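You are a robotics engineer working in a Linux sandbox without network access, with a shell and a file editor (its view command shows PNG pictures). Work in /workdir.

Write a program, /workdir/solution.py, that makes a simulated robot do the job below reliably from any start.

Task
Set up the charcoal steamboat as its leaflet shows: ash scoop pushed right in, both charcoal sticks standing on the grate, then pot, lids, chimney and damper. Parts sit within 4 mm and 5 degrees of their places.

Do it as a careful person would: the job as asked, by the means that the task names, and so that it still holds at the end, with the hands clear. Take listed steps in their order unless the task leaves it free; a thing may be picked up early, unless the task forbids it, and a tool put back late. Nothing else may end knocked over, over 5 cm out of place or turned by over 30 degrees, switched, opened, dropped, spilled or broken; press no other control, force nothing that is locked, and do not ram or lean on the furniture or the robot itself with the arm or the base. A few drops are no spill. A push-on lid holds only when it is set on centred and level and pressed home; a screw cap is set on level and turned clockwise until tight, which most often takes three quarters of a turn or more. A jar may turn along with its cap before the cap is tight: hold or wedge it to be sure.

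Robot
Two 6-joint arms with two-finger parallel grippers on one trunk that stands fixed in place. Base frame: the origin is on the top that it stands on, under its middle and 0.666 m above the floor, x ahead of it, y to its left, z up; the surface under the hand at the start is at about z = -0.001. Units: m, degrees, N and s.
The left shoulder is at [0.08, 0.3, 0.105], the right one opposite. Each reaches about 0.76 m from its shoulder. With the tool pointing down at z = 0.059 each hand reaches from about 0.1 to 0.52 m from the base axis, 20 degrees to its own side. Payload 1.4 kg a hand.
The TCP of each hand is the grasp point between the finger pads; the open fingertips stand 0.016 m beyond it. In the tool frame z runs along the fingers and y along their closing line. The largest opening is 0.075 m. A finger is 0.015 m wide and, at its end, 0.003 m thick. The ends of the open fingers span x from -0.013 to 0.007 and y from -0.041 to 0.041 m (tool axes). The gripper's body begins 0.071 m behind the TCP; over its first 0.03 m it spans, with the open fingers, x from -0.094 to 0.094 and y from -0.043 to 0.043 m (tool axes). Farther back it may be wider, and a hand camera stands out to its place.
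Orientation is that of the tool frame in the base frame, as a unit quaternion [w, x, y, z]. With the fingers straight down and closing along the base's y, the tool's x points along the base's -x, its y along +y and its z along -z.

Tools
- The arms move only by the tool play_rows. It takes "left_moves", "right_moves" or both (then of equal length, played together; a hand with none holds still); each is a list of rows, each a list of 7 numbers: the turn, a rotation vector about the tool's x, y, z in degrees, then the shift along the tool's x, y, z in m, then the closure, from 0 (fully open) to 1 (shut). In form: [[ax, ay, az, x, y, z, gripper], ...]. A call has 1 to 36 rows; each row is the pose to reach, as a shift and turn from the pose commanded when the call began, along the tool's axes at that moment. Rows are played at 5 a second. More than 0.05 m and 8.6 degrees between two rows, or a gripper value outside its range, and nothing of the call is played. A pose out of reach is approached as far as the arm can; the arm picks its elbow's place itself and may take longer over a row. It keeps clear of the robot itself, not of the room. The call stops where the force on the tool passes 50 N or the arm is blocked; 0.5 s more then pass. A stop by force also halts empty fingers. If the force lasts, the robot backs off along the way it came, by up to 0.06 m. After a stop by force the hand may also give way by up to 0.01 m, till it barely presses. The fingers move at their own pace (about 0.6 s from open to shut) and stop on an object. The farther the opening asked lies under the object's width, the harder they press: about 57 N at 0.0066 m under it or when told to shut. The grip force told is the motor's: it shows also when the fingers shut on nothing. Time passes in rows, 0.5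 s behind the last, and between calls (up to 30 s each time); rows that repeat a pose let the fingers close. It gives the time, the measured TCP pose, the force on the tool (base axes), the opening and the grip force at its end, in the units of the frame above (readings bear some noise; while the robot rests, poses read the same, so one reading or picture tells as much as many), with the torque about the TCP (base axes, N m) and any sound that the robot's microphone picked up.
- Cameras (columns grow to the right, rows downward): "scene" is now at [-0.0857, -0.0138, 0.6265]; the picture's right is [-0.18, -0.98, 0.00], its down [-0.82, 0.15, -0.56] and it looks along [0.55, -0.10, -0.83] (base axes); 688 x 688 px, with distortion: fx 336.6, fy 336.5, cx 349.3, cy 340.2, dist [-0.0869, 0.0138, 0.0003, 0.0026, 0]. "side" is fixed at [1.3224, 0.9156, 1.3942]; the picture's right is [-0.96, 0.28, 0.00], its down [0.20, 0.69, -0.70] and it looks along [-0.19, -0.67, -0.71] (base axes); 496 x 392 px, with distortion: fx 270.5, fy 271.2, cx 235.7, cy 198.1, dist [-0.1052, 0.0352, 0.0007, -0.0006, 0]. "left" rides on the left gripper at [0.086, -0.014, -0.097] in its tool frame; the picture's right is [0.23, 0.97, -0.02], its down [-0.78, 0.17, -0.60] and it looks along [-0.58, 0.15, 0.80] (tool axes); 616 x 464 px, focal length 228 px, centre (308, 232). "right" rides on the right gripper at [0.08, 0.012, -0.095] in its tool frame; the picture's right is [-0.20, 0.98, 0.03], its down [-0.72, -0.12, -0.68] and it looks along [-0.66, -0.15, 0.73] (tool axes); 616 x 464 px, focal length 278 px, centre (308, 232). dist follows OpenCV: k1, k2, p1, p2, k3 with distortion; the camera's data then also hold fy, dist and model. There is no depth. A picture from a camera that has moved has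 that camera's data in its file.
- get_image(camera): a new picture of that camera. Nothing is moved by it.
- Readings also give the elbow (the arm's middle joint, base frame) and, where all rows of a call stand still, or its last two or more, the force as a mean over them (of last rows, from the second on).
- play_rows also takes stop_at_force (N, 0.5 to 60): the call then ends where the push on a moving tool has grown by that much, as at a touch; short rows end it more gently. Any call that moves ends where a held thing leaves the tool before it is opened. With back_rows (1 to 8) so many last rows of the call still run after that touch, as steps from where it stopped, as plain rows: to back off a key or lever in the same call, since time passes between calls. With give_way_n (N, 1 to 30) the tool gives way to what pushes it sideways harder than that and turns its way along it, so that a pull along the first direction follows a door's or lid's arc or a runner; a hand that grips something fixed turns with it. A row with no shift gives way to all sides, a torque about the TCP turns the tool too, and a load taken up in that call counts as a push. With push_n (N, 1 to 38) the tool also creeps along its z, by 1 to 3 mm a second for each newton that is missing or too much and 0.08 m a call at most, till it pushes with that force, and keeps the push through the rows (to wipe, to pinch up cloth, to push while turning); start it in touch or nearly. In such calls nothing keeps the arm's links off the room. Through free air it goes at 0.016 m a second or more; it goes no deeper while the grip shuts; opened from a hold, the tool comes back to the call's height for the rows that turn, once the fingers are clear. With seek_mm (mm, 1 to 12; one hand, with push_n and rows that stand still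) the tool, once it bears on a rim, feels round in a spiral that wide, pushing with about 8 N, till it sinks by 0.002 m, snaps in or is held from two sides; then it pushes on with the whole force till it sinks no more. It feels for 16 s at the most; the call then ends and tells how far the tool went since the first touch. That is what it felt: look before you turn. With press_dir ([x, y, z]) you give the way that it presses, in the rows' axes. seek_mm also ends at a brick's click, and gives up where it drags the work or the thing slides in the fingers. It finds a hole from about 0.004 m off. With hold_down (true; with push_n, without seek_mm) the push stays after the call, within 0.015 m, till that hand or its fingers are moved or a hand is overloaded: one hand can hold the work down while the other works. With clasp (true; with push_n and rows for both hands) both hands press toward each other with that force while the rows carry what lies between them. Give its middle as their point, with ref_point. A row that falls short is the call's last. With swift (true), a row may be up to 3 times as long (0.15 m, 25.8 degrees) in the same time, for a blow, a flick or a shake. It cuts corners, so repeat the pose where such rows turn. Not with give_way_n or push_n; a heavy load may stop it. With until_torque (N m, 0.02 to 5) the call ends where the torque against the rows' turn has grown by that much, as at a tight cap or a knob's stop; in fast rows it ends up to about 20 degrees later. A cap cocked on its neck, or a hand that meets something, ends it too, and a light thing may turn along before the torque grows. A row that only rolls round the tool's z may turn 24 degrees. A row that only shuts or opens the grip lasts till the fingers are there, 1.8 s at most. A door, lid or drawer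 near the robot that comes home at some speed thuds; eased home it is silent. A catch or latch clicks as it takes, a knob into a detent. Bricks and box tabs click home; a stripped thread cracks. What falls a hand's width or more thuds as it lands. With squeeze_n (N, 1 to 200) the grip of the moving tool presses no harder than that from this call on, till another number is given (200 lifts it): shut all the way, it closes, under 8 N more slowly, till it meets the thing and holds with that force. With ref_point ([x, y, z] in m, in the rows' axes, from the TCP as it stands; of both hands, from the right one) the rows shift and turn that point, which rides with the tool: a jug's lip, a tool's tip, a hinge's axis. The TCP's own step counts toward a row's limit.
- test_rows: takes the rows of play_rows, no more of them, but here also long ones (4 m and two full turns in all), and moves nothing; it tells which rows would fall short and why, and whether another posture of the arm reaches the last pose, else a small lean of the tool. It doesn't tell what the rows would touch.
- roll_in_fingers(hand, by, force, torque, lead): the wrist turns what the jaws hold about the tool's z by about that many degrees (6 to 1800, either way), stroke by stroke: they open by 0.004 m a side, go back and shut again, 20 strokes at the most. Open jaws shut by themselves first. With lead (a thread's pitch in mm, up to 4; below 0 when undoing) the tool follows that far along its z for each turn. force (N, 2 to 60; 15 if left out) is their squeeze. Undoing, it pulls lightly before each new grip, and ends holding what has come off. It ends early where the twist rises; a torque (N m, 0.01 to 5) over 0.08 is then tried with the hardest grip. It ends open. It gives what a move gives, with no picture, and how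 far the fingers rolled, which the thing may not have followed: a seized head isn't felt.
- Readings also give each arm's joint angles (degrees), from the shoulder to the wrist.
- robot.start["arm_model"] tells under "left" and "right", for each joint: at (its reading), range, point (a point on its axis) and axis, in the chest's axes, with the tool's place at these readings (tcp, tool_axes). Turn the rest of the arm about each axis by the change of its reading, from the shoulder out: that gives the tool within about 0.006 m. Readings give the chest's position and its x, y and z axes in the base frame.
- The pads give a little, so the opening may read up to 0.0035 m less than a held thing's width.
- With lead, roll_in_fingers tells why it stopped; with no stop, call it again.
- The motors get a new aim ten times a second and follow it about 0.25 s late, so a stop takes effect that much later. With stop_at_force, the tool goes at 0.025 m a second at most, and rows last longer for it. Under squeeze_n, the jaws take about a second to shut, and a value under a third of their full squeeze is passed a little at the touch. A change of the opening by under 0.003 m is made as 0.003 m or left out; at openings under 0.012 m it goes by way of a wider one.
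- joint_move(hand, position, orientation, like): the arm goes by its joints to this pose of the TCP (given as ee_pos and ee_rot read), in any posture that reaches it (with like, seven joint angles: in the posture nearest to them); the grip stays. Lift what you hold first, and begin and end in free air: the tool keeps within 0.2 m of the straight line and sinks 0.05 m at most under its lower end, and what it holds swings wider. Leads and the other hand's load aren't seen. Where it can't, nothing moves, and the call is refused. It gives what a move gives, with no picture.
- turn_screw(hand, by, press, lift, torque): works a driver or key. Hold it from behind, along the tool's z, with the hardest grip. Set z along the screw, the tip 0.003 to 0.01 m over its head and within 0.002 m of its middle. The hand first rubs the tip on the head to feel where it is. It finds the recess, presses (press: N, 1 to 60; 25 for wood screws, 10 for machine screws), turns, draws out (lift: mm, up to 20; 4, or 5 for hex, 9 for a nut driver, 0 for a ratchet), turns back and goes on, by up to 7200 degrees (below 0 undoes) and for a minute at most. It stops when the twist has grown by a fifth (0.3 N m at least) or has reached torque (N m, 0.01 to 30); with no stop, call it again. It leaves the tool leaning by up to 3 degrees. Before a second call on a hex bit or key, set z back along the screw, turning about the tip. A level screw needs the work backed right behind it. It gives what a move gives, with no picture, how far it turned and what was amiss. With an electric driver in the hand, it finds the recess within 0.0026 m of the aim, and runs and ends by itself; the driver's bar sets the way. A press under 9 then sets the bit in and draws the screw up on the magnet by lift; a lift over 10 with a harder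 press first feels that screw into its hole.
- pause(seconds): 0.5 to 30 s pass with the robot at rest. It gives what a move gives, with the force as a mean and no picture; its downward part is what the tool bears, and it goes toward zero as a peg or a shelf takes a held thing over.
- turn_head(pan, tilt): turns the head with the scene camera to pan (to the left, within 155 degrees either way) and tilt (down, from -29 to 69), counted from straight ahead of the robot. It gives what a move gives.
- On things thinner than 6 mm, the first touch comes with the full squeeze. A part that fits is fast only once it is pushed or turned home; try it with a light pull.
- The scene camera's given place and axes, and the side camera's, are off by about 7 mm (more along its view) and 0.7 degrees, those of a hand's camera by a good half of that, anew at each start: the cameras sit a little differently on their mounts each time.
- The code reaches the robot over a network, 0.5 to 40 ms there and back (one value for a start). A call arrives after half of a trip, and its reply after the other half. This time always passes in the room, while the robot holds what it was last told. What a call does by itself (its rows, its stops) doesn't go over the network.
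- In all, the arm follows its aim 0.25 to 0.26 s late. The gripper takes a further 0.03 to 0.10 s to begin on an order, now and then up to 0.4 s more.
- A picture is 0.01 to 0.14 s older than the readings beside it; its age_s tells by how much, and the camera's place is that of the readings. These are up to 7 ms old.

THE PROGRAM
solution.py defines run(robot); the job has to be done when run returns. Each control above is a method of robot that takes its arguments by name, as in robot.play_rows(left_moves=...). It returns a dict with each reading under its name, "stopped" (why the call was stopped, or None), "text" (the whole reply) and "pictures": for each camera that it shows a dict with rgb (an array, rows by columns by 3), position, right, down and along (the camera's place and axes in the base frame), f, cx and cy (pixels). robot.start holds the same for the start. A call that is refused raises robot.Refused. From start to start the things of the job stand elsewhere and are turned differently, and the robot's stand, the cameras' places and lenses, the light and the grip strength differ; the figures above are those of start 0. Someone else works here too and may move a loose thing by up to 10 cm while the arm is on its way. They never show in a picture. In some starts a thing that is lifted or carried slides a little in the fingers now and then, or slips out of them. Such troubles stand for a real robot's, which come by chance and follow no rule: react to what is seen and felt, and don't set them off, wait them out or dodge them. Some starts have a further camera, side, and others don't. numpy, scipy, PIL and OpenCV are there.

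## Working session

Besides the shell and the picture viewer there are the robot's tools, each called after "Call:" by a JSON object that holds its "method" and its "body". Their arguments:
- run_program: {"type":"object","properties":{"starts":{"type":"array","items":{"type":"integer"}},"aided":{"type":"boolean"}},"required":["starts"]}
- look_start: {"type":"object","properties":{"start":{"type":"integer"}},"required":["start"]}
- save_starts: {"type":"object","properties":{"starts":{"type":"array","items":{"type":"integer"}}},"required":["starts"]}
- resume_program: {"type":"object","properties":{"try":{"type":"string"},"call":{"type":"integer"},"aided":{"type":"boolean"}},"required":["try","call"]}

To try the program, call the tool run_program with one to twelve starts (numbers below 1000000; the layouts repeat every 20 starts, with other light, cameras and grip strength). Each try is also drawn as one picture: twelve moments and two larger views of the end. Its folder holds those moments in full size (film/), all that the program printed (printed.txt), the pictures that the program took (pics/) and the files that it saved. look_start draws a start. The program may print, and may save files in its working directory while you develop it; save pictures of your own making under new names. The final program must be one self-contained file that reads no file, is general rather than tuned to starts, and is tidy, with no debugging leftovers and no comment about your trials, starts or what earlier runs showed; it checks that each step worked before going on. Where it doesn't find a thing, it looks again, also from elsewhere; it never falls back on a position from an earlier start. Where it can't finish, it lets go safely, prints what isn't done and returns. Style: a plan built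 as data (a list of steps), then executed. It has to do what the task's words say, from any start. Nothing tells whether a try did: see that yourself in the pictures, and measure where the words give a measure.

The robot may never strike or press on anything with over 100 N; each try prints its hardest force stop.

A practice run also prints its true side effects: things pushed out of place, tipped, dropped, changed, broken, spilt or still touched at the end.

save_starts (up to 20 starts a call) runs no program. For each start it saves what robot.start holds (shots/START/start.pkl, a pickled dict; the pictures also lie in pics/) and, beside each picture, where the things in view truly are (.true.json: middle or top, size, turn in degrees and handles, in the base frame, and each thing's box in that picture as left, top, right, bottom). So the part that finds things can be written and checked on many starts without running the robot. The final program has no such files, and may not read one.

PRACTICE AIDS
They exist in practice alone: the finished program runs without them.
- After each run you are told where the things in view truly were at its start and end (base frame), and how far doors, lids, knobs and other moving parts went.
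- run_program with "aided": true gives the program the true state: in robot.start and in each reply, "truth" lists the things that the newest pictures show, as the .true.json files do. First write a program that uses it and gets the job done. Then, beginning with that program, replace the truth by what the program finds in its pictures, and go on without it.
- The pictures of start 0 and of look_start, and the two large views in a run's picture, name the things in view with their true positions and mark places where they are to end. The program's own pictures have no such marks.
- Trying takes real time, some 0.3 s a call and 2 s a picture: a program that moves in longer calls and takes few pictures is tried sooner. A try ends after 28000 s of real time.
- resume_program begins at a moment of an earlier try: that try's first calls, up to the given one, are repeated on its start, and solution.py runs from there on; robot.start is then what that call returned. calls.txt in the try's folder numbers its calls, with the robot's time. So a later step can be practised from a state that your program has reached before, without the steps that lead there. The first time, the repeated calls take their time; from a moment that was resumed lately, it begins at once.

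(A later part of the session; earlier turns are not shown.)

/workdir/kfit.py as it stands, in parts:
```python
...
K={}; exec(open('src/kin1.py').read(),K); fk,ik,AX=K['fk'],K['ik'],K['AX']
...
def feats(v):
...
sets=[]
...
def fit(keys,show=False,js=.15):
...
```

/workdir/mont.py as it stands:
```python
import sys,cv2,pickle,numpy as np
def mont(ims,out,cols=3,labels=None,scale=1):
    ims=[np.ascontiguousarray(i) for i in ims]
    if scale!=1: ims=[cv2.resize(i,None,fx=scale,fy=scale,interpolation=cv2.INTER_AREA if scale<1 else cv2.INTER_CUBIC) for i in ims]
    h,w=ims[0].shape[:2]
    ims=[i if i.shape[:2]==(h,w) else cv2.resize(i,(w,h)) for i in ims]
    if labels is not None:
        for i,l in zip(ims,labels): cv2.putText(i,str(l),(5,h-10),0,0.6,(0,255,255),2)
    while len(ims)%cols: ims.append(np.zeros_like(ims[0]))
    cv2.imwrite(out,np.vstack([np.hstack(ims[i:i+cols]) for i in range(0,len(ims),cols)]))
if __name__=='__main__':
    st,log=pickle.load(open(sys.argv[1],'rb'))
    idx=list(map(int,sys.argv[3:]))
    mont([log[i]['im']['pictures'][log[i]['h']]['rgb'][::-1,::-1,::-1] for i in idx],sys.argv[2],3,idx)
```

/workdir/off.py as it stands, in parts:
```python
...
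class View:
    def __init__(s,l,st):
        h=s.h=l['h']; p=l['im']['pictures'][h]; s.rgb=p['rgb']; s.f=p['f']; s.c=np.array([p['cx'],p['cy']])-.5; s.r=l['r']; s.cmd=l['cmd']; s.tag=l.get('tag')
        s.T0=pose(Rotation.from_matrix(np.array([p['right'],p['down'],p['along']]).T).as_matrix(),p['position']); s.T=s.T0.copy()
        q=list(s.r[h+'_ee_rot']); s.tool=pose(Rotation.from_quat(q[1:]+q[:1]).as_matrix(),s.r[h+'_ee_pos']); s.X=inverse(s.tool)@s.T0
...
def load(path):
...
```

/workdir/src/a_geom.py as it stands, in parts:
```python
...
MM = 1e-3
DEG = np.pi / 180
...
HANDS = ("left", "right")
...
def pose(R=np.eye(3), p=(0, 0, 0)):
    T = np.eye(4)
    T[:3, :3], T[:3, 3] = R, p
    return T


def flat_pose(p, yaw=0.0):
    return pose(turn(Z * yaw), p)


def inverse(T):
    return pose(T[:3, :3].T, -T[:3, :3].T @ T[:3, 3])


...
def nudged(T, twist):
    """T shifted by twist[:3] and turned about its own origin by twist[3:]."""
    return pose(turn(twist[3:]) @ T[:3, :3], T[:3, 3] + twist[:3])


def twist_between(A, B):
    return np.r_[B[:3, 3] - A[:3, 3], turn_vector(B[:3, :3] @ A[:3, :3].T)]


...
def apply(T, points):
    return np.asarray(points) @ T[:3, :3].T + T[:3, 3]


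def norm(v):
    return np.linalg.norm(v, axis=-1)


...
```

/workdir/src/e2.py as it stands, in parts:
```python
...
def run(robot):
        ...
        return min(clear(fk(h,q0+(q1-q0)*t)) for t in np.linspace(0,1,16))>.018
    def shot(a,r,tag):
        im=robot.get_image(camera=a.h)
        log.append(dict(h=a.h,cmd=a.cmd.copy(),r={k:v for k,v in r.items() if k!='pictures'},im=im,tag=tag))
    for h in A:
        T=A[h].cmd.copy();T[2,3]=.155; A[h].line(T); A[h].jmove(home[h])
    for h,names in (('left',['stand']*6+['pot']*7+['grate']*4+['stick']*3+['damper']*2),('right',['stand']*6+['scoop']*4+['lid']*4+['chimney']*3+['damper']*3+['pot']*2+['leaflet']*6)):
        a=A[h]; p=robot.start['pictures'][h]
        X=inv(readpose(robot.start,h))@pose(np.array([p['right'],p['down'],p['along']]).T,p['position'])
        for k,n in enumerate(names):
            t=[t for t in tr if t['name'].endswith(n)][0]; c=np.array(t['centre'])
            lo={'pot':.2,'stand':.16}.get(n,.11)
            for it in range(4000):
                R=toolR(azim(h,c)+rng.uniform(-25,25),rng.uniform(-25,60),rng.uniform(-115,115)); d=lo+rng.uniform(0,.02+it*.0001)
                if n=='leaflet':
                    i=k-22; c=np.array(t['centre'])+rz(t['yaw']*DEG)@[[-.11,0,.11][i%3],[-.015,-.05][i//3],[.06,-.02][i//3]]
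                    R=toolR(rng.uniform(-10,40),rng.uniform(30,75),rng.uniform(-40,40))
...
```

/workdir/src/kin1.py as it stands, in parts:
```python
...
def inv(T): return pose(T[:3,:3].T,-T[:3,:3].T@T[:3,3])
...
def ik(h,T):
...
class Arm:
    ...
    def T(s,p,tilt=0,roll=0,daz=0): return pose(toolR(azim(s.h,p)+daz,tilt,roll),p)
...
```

View /workdir/v/a.png

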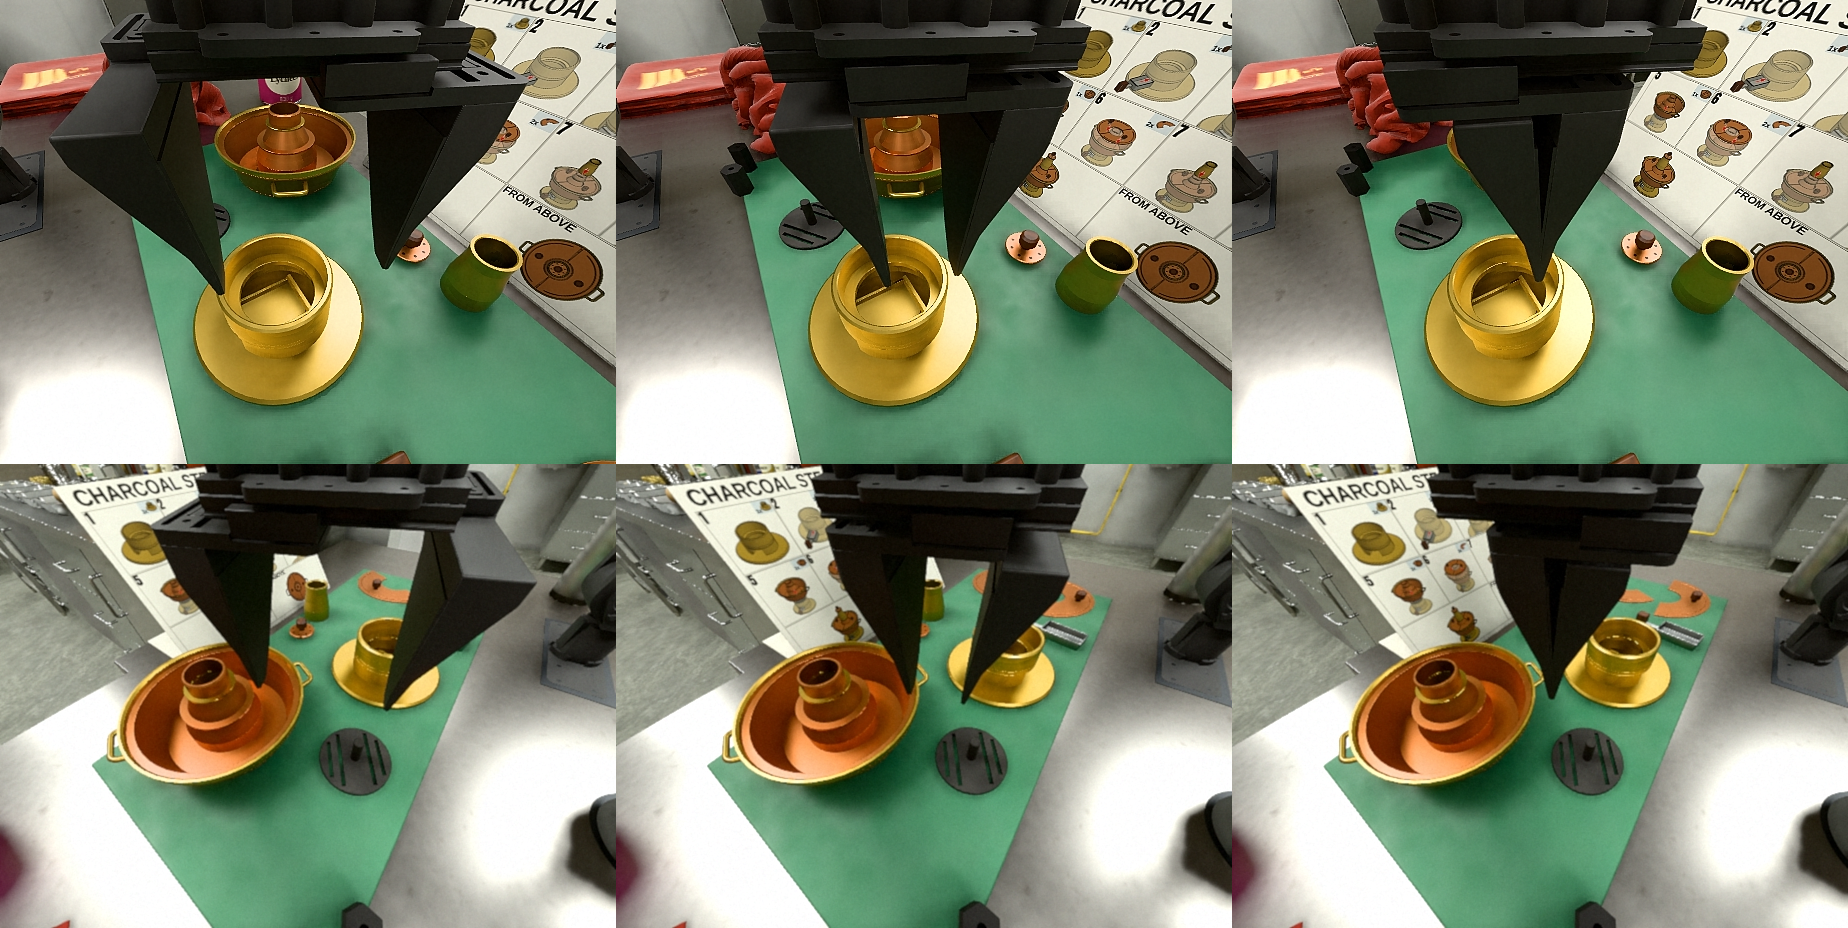

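```bash
cd /workdir && cat > t7.py <<'E'
import pickle,cv2,numpy as np
from mont import mont
ims=[]
for n in (0,10):
    st,log=pickle.load(open(f'runs/004_start{n}/log.pkl','rb'))
    ims+=[np.uint8(255*(l['im']['pictures'][l['h']]['rgb'][::-1,::-1,::-1]/255)**.6) for l in log[-3:]]
mont(ims,'v/a.png',3)
E
python t7.py
```

```text
(no output)
```

View /workdir/v/a.png

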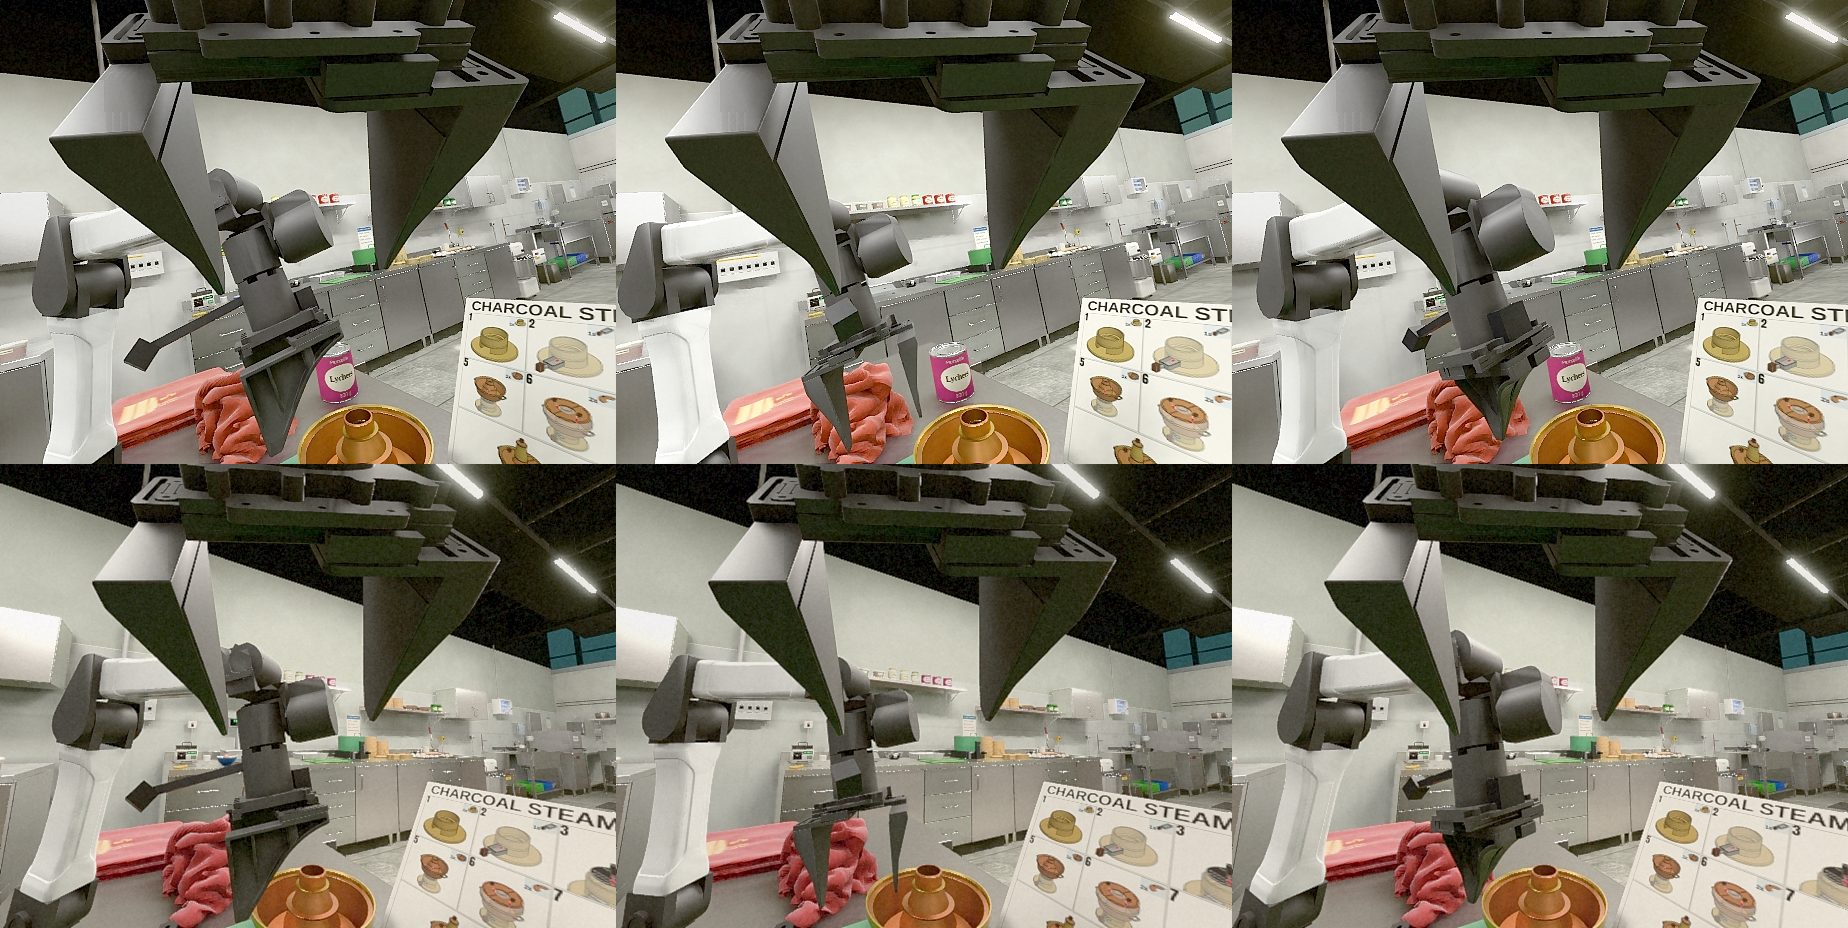

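```bash
cd /workdir && cat > t7.py <<'E'
from kfit import *
from mont import mont
keys=['off','eye','base','flex']
def calib(vs):
    As=[np.hstack([v['f'][k] for k in keys]) for v in vs]; Ws=[np.linalg.inv(v['C']+v['Jq']@v['Jq'].T*(.15*DEG)**2+np.diag([.0003**2]*3+[.001**2]*3)) for v in vs]
    H=sum(A.T@W@A for A,W in zip(As,Ws))+np.eye(As[0].shape[1]); g=sum(A.T@W@v['e'] for A,W,v in zip(As,Ws,vs)); x=np.linalg.solve(H,g); print('eye',x[6:12]*np.r_[3,3,3,.4,.4,.4],np.sqrt(np.diag(np.linalg.inv(H)))[6:12]*np.r_[3,3,3,.4,.4,.4]); return x
ims=[]
for k,n in enumerate((0,10,11)):
    st,log=pickle.load(open(f'runs/004_start{n}/log.pkl','rb')); xl,xr=calib(sets[2*k]),calib(sets[2*k+1]); xl[6:12]=0
    for l,ro in zip(log[-3:-1],(30,110)):
        p=l['im']['pictures']['right']; T0=pose(np.array([p['right'],p['down'],p['along']]).T,p['position'])
        f=feats(dict(h='right',tool=K['readpose'](l['r'],'right'),T0=T0,cmd=l['cmd'])); C=nudged(T0,np.hstack([f[k] for k in keys])@xr)
        TL=pose(K['toolR'](-45,10,ro),[.28,.07,.19]); f=feats(dict(h='left',tool=TL,T0=TL,cmd=TL)); TL=nudged(TL,np.hstack([f[k] for k in keys])@xl)
        a,b=np.meshgrid(np.arange(-140,110,.4),np.arange(-250,40,.4)); sg=np.sign((inverse(TL)@C)[1,3])
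        P=np.dstack([a,a*0+sg*38,b] if ro==30 else [a*0,a,b])*MM; c=apply(inverse(C)@TL,P); u=c[...,:2]/c[...,2:]*p['f']+[307.5,231.5]
        im=cv2.remap(np.uint8(255*(p['rgb'][...,::-1]/255)**.6),u.astype(np.float32),None,cv2.INTER_CUBIC)
        for x in range(-140,110,20): im[::5,int((x+140)/.4)]=(255,0,0); cv2.putText(im,str(x),(int((x+140)/.4),12),0,.4,(0,0,255))
        for z in range(-240,40,20): im[int((z+250)/.4),::5]=(255,0,0); cv2.putText(im,str(z),(0,int((z+250)/.4)),0,.4,(0,0,255))
        ims.append(im)
mont([ims[i] for i in (0,4,3)],'v/a.png',3)
E
python t7.py
```

```text
eye [-2.72 -0.71  0.43  0.    0.19 -0.02] [0.25 0.89 0.72 0.06 0.07 0.38]
eye [-3.24  4.53 -0.84 -0.13 -0.04 -0.17] [0.32 0.85 0.76 0.07 0.07 0.38]
eye [-2.89  1.08  2.5  -0.49  0.07 -0.07] [0.41 0.91 0.92 0.08 0.08 0.38]
eye [ 4.68 -1.22 -7.94 -0.36 -0.   -0.08] [0.28 0.85 0.92 0.06 0.06 0.38]
eye [-2.19 -0.87  1.67 -0.38  0.04  0.06] [0.23 0.88 1.12 0.06 0.06 0.38]
eye [-0.85  1.67  1.68 -0.39 -0.21 -0.12] [0.36 0.89 0.73 0.08 0.07 0.38]
```

View /workdir/v/a.png

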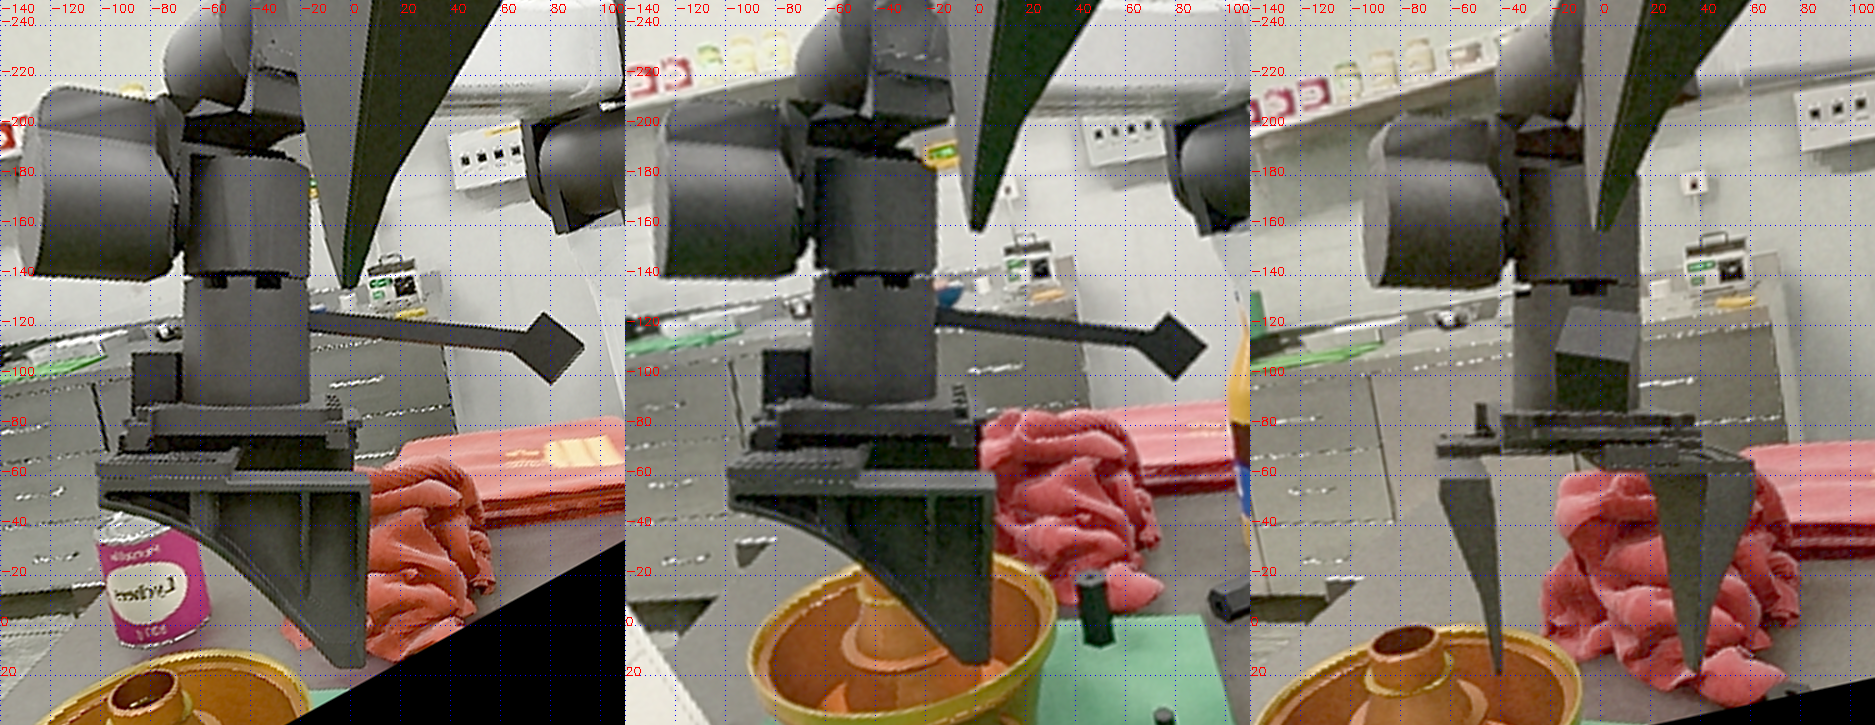

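```bash
cd /workdir && cat > t7.py <<'E'
from kfit import *
for n in (0,10,11):
    st,log=pickle.load(open(f'runs/004_start{n}/log.pkl','rb'))
    for h in HANDS:
        E=[];D=[]
        p=st['pictures'][h]; Xc=inverse(K['readpose'](st,h))@pose(np.array([p['right'],p['down'],p['along']]).T,p['position'])
        for l in log[:50]:
            if l['h']!=h: continue
            p=l['im']['pictures'][h]; T=pose(np.array([p['right'],p['down'],p['along']]).T,p['position'])@inverse(Xc)
            E.append((ik(h,l['cmd'])[0]-ik(h,T)[0])/DEG); D.append(twist_between(K['readpose'](l['r'],h),T)*np.r_[[1000]*3,[1/DEG]*3])
        E=np.array(E); print(n,h,'mean',E.mean(0),'std',E.std(0),'settle',np.abs(D).max(0))
        if n==0 and h=='left': print(E.T)
import json
for s in range(20):
    t=json.load(open(f'shots/{s}/pics/000_scene.true.json'))
    t=t if isinstance(t,list) else t['things']
    g=lambda n:[x for x in t if x['name'].endswith(n)][0]
    try: b,l,sd=g('board'),g('leaflet'),g('stand')
    except Exception as e: print(s,'?'); continue
    B=inverse(flat_pose(b['centre'],b['yaw']*DEG)); c=apply(B,l['centre'])
    print(s,b['size'],l['size'],l['tilt'],l['yaw']-b['yaw'],c*1000,'gap',round((c[1]-b['size'][1]/2)*1000),l['foot_top_z'],apply(B,sd['centre'])[:2]*1000,sd['centre'][:2])
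E
python t7.py; cat runs/005_start0/out.txt | tail -34 | cut -c1-150
```

```text
0 left mean [-0.03  0.14 -0.15 -0.04  0.07 -0.03] std [0.15 0.3  0.4  0.45 0.3  0.37] settle [0.41 0.3  0.36 0.13 0.16 0.12]
[[-0.04 -0.01 -0.02  0.19 -0.03  0.02  0.21 -0.03 -0.01 -0.03 -0.18  0.01  0.02 -0.09 -0.32  0.06 -0.38 -0.24  0.18  0.11 -0.1   0.01]
 [ 0.35  0.09  0.16 -0.11  0.62 -0.08 -0.08  0.03  0.14  0.4   0.15  0.35 -0.1   0.47  0.39 -0.22 -0.5   0.03  0.6   0.34 -0.43  0.44]
 [-0.06 -0.28 -0.24 -0.07 -1.17 -0.58  0.45  0.4  -0.23 -0.53 -0.25 -0.62  0.   -0.56  0.36 -0.17  0.25 -0.28  0.41 -0.23  0.39 -0.24]
 [-0.38  0.41  0.06 -0.1   1.    0.29  0.02 -0.25 -0.18  0.45 -0.07  0.36 -0.22  0.25 -0.97  0.04 -0.06  0.11 -1.19  0.18 -0.2  -0.38]
 [ 0.15 -0.28  0.27  0.08 -0.2   0.23  0.26 -0.07 -0.08  0.05  0.42 -0.22  0.09 -0.17  0.77 -0.04  0.57 -0.18 -0.29 -0.42  0.25  0.42]
 [ 0.34 -0.63 -0.54  0.32 -0.09 -0.38  0.04  0.43 -0.3  -0.35  0.33  0.14 -0.32 -0.44  0.49 -0.41  0.36 -0.04 -0.55  0.05  0.49  0.33]]
0 right mean [-0.05  0.04 -0.18  0.04 -0.01  0.09] std [0.15 0.32 0.53 0.38 0.22 0.38] settle [0.56 0.48 0.76 0.15 0.21 0.17]
10 left mean [ 0.07 -0.09  0.13 -0.19  0.13 -0.08] std [0.24 0.31 0.42 0.34 0.24 0.42] settle [0.44 0.47 0.44 0.18 0.16 0.15]
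10 right mean [ 0.07 -0.03  0.21 -0.29 -0.04 -0.12] std [0.19 0.31 0.58 0.53 0.31 0.38] settle [0.48 0.43 0.48 0.12 0.13 0.14]
11 left mean [ 0.04  0.01  0.06 -0.11 -0.04  0.01] std [0.2  0.21 0.27 0.3  0.24 0.41] settle [0.69 0.59 0.51 0.1  0.11 0.2 ]
11 right mean [-0.05  0.13 -0.11 -0.15  0.05  0.01] std [0.13 0.24 0.31 0.38 0.37 0.3 ] settle [0.72 0.46 0.46 0.14 0.17 0.12]
0 [0.689, 0.32, 0.011] [0.383, 0.171, 0.226] 0 -1.0 [ 21.3  269.41 108.  ] gap 109 [-0.001, 0.226] [ -0.11 -51.01] [0.307, -0.079]
1 [0.743, 0.336, 0.013] [0.438, 0.187, 0.266] 0 -1.0 [  9.7  282.01 126.  ] gap 114 [-0.006, 0.26] [  0.15 -55.15] [0.308, 0.01]
2 [0.64, 0.305, 0.011] [0.359, 0.175, 0.253] 0 0.0 [ -1.81 252.66 121.  ] gap 100 [-0.002, 0.251] [  0.02 -49.37] [0.284, -0.024]
3 [0.676, 0.328, 0.012] [0.376, 0.175, 0.246] 0 0.0 [ -5.56 273.97 117.  ] gap 110 [-0.005, 0.242] [ -0.15 -53.04] [0.281, 0.125]
4 [0.649, 0.302, 0.01] [0.384, 0.168, 0.229] 0 0.0 [ 18.5  257.72 109.  ] gap 107 [-0.008, 0.221] [  0.14 -49.01] [0.279, -0.055]
5 [0.789, 0.34, 0.013] [0.423, 0.218, 0.31] 0 0.0 [ -0.59 294.43 148.  ] gap 124 [-0.007, 0.303] [  0.12 -55.08] [0.338, 0.029]
6 [0.672, 0.294, 0.011] [0.364, 0.175, 0.249] 0 0.0 [  0.22 254.95 119.  ] gap 108 [-0.001, 0.248] [  0.88 -47.26] [0.276, -0.047]
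7 [0.695, 0.303, 0.01] [0.392, 0.169, 0.224] 0 0.0 [  0.93 257.07 107.  ] gap 106 [-0.004, 0.22] [ -0.25 -48.41] [0.299, 0.102]
8 [0.778, 0.338, 0.012] [0.43, 0.215, 0.289] 0 0.0 [  0.28 290.08 139.  ] gap 121 [-0.003, 0.286] [  0.27 -54.23] [0.344, 0.065]
9 [0.73, 0.332, 0.011] [0.44, 0.195, 0.265] 0 0.0 [ -0.25 284.59 127.  ] gap 119 [0.0, 0.264] [  0.43 -53.34] [0.325, -0.106]
10 [0.722, 0.351, 0.011] [0.457, 0.201, 0.255] 0 0.0 [ -0.08 284.18 122.  ] gap 109 [-0.001, 0.254] [  0.04 -56.04] [0.334, -0.065]
11 [0.765, 0.341, 0.013] [0.462, 0.199, 0.282] 0 0.0 [  0.07 286.09 134.  ] gap 116 [-0.01, 0.272] [  0.81 -55.14] [0.265, 0.0]
12 [0.688, 0.325, 0.012] [0.387, 0.177, 0.251] 0 0.0 [  1.81 260.76 119.  ] gap 98 [-0.002, 0.249] [ -0.29 -53.15] [0.305, -0.073]
13 [0.696, 0.304, 0.01] [0.389, 0.169, 0.227] 0 1.0 [  8.22 261.71 108.  ] gap 110 [-0.006, 0.221] [  0.29 -49.16] [0.269, -0.075]
14 [0.711, 0.309, 0.012] [0.403, 0.181, 0.265] 0 0.0 [  5.32 266.98 127.  ] gap 112 [-0.007, 0.258] [  0.25 -50.04] [0.278, -0.099]
15 [0.79, 0.337, 0.012] [0.472, 0.206, 0.284] 0 0.0 [  7.13 293.92 136.  ] gap 125 [-0.001, 0.283] [  1.06 -54.03] [0.355, 0.04]
16 [0.667, 0.313, 0.01] [0.366, 0.17, 0.226] 0 0.0 [  0.05 252.96 108.  ] gap 96 [-0.007, 0.219] [  0.54 -51.24] [0.286, -0.138]
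17 [0.734, 0.344, 0.011] [0.445, 0.197, 0.241] 0 1.0 [ 13.32 282.62 115.  ] gap 111 [-0.007, 0.234] [  0.91 -56.07] [0.311, -0.039]
18 [0.652, 0.307, 0.01] [0.372, 0.171, 0.226] 0 0.0 [ -0.79 252.39 108.  ] gap 99 [-0.002, 0.224] [  0.43 -49.09] [0.284, -0.011]
19 [0.701, 0.307, 0.01] [0.397, 0.183, 0.224] 0 0.0 [ 19.27 269.46 107.  ] gap 116 [-0.008, 0.216] [  0.85 -49.36] [0.311, -0.04]
([0.387, -0.189, 0.06], [0.3857, -0.1893, 0.0598], [5.1, 1.2, 0.9], None)
([0.387, -0.188, 0.06], [0.3854, -0.1885, 0.0593], [0.9, -0.4, -0.6], None)
([0.387, -0.187, 0.06], [0.3853, -0.1871, 0.0592], [3.4, -0.1, 1.1], None)
([0.387, -0.186, 0.06], [0.3852, -0.1868, 0.0591], [2.9, 0.5, 1.2], None)
([0.387, -0.185, 0.06], [0.3852, -0.1868, 0.0591], [3.5, 0.7, 0.5], None)
([0.387, -0.186, 0.06], [0.3854, -0.1875, 0.059], [-0.3, -1.0, -0.7], None)
([0.387, -0.187, 0.06], [0.3852, -0.1882, 0.0585], [3.2, 1.0, 0.1], None)
([0.387, -0.188, 0.06], [0.3844, -0.1885, 0.0579], [4.8, 0.7, 0.3], None)
([0.387, -0.189, 0.06], [0.3848, -0.1894, 0.0579], [0.9, 0.6, -0.8], None)
clock: 51.0
left_ee_pos: [0.3198, 0.2721, 0.2489]
left_ee_rot: [0.215, 0.06, 0.975, -0.008]
left_ft_force: [0.1, 0.7, 0.4]
left_moment: [-0.01, 0.02, 0.05]
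left_opening: 0.075
left_gripper_force: 0.0
left_joint angles: [6.4, -9.1, 0.0, 84.6, 79.8, 90.4, -0.6]
left_elbow: [0.038, 0.3021, 0.3659]
right_ee_pos: [0.3853, -0.1897, 0.027]
right_ee_rot: [0.044, -0.163, 0.986, 0.007]
right_ft_force: [-3.9, -1.0, 0.7]
right_moment: [-0.04, -0.03, 0.0]
right_opening: 0.0
right_gripper_force: 43.3
right_joint angles: [18.8, 23.6, 0.0, 97.9, 53.4, 90.0, 0.0]
right_elbow: [0.1791, -0.2601, 0.347]
right joints allow a turn about the tool's z of: [120.0, -120.0]
chest position: [0.0, 0.0, 0.1051]
chest axes: [[1.0, 0.0, 0.0], [0.0, 1.0, 0.0], [0.0, 0.0, 1.0]]
head pan, tilt: [-10.5, 56.1]
stopped in row 11 (right hand): the force on the tool changed by as much as was asked; the commanded pose now lies on the row's line, as far along as 
([0.3853, -0.1897, 0.027], [0.3853, -0.1897, 0.027], [-3.9, -1.0, 0.7], "stopped in row 11 (right hand): the force on the tool changed by as much as w
([0.3853, -0.1897, 0.027], [0.3853, -0.1897, 0.027], [-3.2, -0.3, 0.7], None)
([0.3853, -0.1897, 0.057], [0.3852, -0.1906, 0.0543], [-0.3, -0.3, -1.2], None)
```

```bash
cd /workdir && python - <<'E'
s=open('t6.py').read()
a=s.index('def tri'); b=s.index('cams=[]')
s=s[:a]+'''Xc=nudged(v.X,np.r_[-.00324,.0045,-.0008,-.13*DEG,-.04*DEG,-.17*DEG])
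from scipy.optimize import least_squares
def tri(obs,init,w=(0,0,0)):
    def f(p):
        r=[]
        for (x,y),o,s in obs:
            uv=np.array([615,463])-((np.array([x,y])+.5)/1.5-.5); c=apply(inverse(Xc),(p+[0,o/2,0])*[1,s,1]*MM); r+=list(c[:2]/c[2]*v.f+v.c-uv)
        return np.r_[r,(p-init)*w]
    o=least_squares(f,np.array(init,float)); return np.r_[o.x,abs(o.fun).max()]
pts=dict(K=tri([((92,241),75,1),((243,228),30,1),((331,221),0,1),((757,190),75,-1),((664,200),30,-1),((580,208),0,-1)],(7,20,-50)),
K2=tri([((286,386),75,1),((375,377),30,1),((622,350),75,-1),((544,358),30,-1),((489,368),0,-1)],(7,5,-10)),
To=tri([((326,440),75,1),((583,402),75,-1)],(6,3,16),(1,1,1)),Ti=tri([((334,441),75,1),((575,402),75,-1)],(6,0,16),(1,1,1)),
F1=tri([((333,398),75,1),((562,362),75,-1),((498,372),30,-1)],(-10,0,10)),F2=tri([((295,185),75,1),((550,167),75,-1),((484,170),30,-1)],(-90,0,-48)),
A=tri([((75,207),75,1),((231,197),30,1)],(7,20,-58)),B=tri([((213,200),75,1),((352,192),30,1)],(7,0,-58)),A2=tri([((787,125),75,-1),((685,120),30,-1),((602,123),0,-1)],(7,20,-58)),
S=tri([((497,168),75,-1),((353,175),30,-1),((258,182),0,-1)],(0,-20,-60)),Rl=tri([((218,50),0,1),((706,42),0,-1)],(0,43,-80),(0,1,0)),Rl2=tri([((235,122),0,1),((695,105),0,-1)],(0,43,-70),(0,1,0)))
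for k,x in pts.items(): print(k,x)
P=np.array([pts[k][:3] for k in ('A','K','K2','To','Ti','F1','F2')])*MM
'''+s[b:]
open('t6.py','w').write(s)
E
python t6.py
```

```text
K [  6.62  24.44 -55.64   6.88]
K2 [  7.88   6.94 -12.53   3.75]
To [ 5.9   3.03 15.14  1.44]
Ti [ 5.98  0.58 15.31  0.98]
F1 [-5.78 -0.21  8.93  1.65]
F2 [-49.87   2.25 -37.24   1.17]
A [  6.52  24.28 -61.55   0.04]
B [  4.81   5.29 -60.31   0.38]
A2 [  4.19  24.58 -68.78   4.68]
S [  9.87 -33.84 -65.28   2.45]
Rl [ 10.76  33.23 -82.06   9.77]
Rl2 [ 13.05  33.57 -74.63   9.43]
[[  6.52  24.28 -61.55]
 [  6.69  25.21 -55.32]
 [  6.86   7.3  -13.07]
 [  6.76   2.45  13.87]
 [  5.79  -0.01  14.44]
 [ -6.3   -0.62  11.19]
 [-50.19   2.18 -36.94]]
[-0.04 -0.25  0.08 -0.04  0.    0.04] [3.5  2.99 2.64 0.13 0.07 0.08] [9.11 8.27 5.95 0.34 0.25 0.26]
[[-1.89 -0.39 -0.08  0.08  0.25  0.14]
 [-3.    5.08 -1.6  -0.17 -0.01 -0.  ]
 [-2.61  1.19  1.94 -0.16 -0.04 -0.03]
 [ 5.1  -0.62 -5.95 -0.28 -0.01  0.26]
 [-2.28  0.29  1.63 -0.29  0.    0.25]
 [-0.84  2.42  1.26 -0.34 -0.18  0.06]]
[0.94 0.94 0.91 0.73 0.92 0.92 0.92 0.79 0.91 0.86 0.92 0.92 0.92 0.68 0.38 0.79 0.92 0.93 0.91 0.9  0.93 0.94 0.9  0.92 0.97 0.84 0.97 0.89 0.94 0.95 0.95 0.59 0.87 0.71 0.94 0.47 0.95 0.83 0.9
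 0.36]
```

```bash
cd /workdir && cat > t7.py <<'E'
from kfit import *
fit(['off','eye','base']); fit(['off','eye','base','flex'],True)
import json,glob
ALL={}
for s in range(20):
    T=[]
    for f in sorted(glob.glob(f'shots/{s}/pics/000_*.true.json')):
        t=json.load(open(f)); t=t if isinstance(t,list) else t['things']
        for x in t:
            x={k:v for k,v in x.items() if 'box' not in k}
            if not any(y['name']==x['name'] and y.get('centre')==x.get('centre') for y in T): T.append(x)
    ALL[s]=T
    own=('board','leaflet','stand','pot','grate','stick','lid','scoop','chimney','damper')
    b=[x for x in T if x['name'].endswith('board')][0]; B=inverse(flat_pose(b['centre'],b['yaw']*DEG))
    o=[]
    for x in T:
        if x['name'].split()[-1] in own: continue
        c=apply(B,x['centre']); d=norm(np.maximum(abs(c[:2])-np.array(b['size'][:2])/2,0))
        o.append(f"{x['name'].split()[-1]}({x['centre'][0]:.2f},{x['centre'][1]:.2f}) d{d:.2f} r{max(x.get('size',[0,0])[:2])/2:.2f} h{x.get('foot_top_z',[0,0])[1]:.2f}")
    print(s,sum(x['name'].split()[-1] in own for x in T),*o,sep='; ')
pickle.dump(ALL,open('v/truth.pkl','wb'))
E
python t7.py
```

```text
[0.78 0.17 0.8  0.22 0.88 0.21 0.84 0.24 0.81 0.28 1.23 0.26] ['off', 'eye', 'base']
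off[ 0.11  0.07  0.02 -1.44 -0.78  0.74] eye[-0.91 -0.24  0.14  0.    0.48 -0.05] base[-1.11  0.31  0.19  0.18 -0.45  0.11] flex[ 0.    0.15  0.26  0.23  1.15 -0.  ]
off[-0.1  -0.2  -0.03  1.14  0.6  -0.13] eye[-1.08  1.51 -0.28 -0.32 -0.09 -0.44] base[ 0.93 -0.11 -0.28 -0.16 -0.06 -0.1 ] flex[ 0.    0.13 -0.03  0.49  1.26  0.  ]
off[ 0.19  0.    0.32 -1.26 -1.39  0.47] eye[-0.96  0.36  0.83 -1.22  0.19 -0.17] base[-0.62  0.4   0.38  0.3  -0.43  0.19] flex[ 0.    0.11  0.24  0.18  0.57 -0.  ]
off[ 0.07  0.09 -0.42 -1.19 -1.06  1.93] eye[ 1.56 -0.41 -2.65 -0.9  -0.01 -0.19] base[-1.13  0.6  -0.17  0.15 -0.29  0.07] flex[ 0.    0.14  0.66 -0.03  0.94  0.  ]
off[-0.07  0.16 -0.42  0.77  0.42 -0.27] eye[-0.73 -0.29  0.56 -0.96  0.09  0.16] base[ 0.52 -0.04 -0.32  0.17 -0.54 -0.07] flex[0.   0.19 0.45 0.21 1.29 0.  ]
off[ 0.02  0.32  0.67 -0.75  0.03  0.57] eye[-0.28  0.56  0.56 -0.97 -0.53 -0.29] base[-0.17  0.02  0.09 -0.11 -0.68  0.02] flex[ 0.    0.05 -0.51  0.46  0.63 -0.  ]
[0.74 0.16 0.71 0.2  0.89 0.21 0.76 0.26 0.76 0.28 1.21 0.26] ['off', 'eye', 'base', 'flex']
0; 12; t-shirt(0.32,0.43) d0.17 r0.00 h0.00; tin(0.56,0.40) d0.14 r0.05 h0.11; flask(0.06,-0.53) d0.17 r0.04 h0.25
1; 12; t-shirt(0.28,0.55) d0.17 r0.00 h0.00
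2; 12; bottle(0.56,0.39) d0.12 r0.03 h0.25; t-shirt(0.34,0.47) d0.17 r0.00 h0.00
3; 12; t-shirt(0.30,0.64) d0.18 r0.00 h0.00
4; 12; t-shirt(0.28,0.44) d0.17 r0.00 h0.00; bottle(0.59,-0.42) d0.12 r0.03 h0.23
5; 12; t-shirt(0.31,0.60) d0.18 r0.00 h0.00
6; 12; t-shirt(0.23,0.45) d0.16 r0.00 h0.00; bottle(0.55,-0.50) d0.14 r0.03 h0.24; spindle(0.21,-0.33) d0.00 r0.03 h-0.22; sleeve(0.20,-0.28) d0.00 r0.01 h-0.21
7; 12; bottle(0.24,-0.45) d0.15 r0.03 h0.21; t-shirt(0.61,0.50) d0.16 r0.00 h0.00
8; 12; t-shirt(0.29,0.63) d0.18 r0.00 h0.00; bottle(0.52,0.64) d0.17 r0.04 h0.26
9; 12; t-shirt(0.27,0.45) d0.19 r0.00 h0.00; bottle(0.69,-0.49) d0.12 r0.04 h0.27; tin(0.41,-0.66) d0.19 r0.05 h0.12; bottle(0.17,-0.63) d0.17 r0.04 h0.27
10; 12; t-shirt(0.32,0.48) d0.19 r0.00 h0.00
11; 12; t-shirt(0.32,0.56) d0.17 r0.00 h0.00; bottle(0.09,0.54) d0.18 r0.04 h0.26
12; 12; t-shirt(0.35,0.43) d0.17 r0.00 h0.00; carton(0.60,0.40) d0.16 r0.07 h0.15; bottle(0.61,-0.43) d0.11 r0.03 h0.25; jar(0.56,-0.57) d0.15 r0.04 h0.12
13; 12; t-shirt(0.32,0.43) d0.15 r0.00 h0.00
14; 12; bottle(0.49,0.45) d0.19 r0.03 h0.24; t-shirt(0.26,0.41) d0.16 r0.00 h0.00; bottle(0.05,-0.53) d0.15 r0.03 h0.24
15; 12; flask(0.23,-0.50) d0.15 r0.04 h0.28; bottle(0.57,0.56) d0.12 r0.04 h0.27; t-shirt(0.34,0.61) d0.17 r0.00 h0.00
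16; 13; t-shirt(0.24,0.35) d0.16 r0.00 h0.00; bottle(0.17,-0.62) d0.15 r0.03 h0.23; jug(0.82,-0.14) d0.33 r0.07 h0.19
17; 12; t-shirt(0.35,0.51) d0.18 r0.00 h0.00; jar(0.60,-0.50) d0.11 r0.05 h0.13
18; 12; t-shirt(0.26,0.48) d0.17 r0.00 h0.00; jar(0.61,-0.46) d0.18 r0.04 h0.12
19; 12; t-shirt(0.25,0.47) d0.17 r0.00 h0.00; bottle(0.67,-0.40) d0.12 r0.05 h0.25
```

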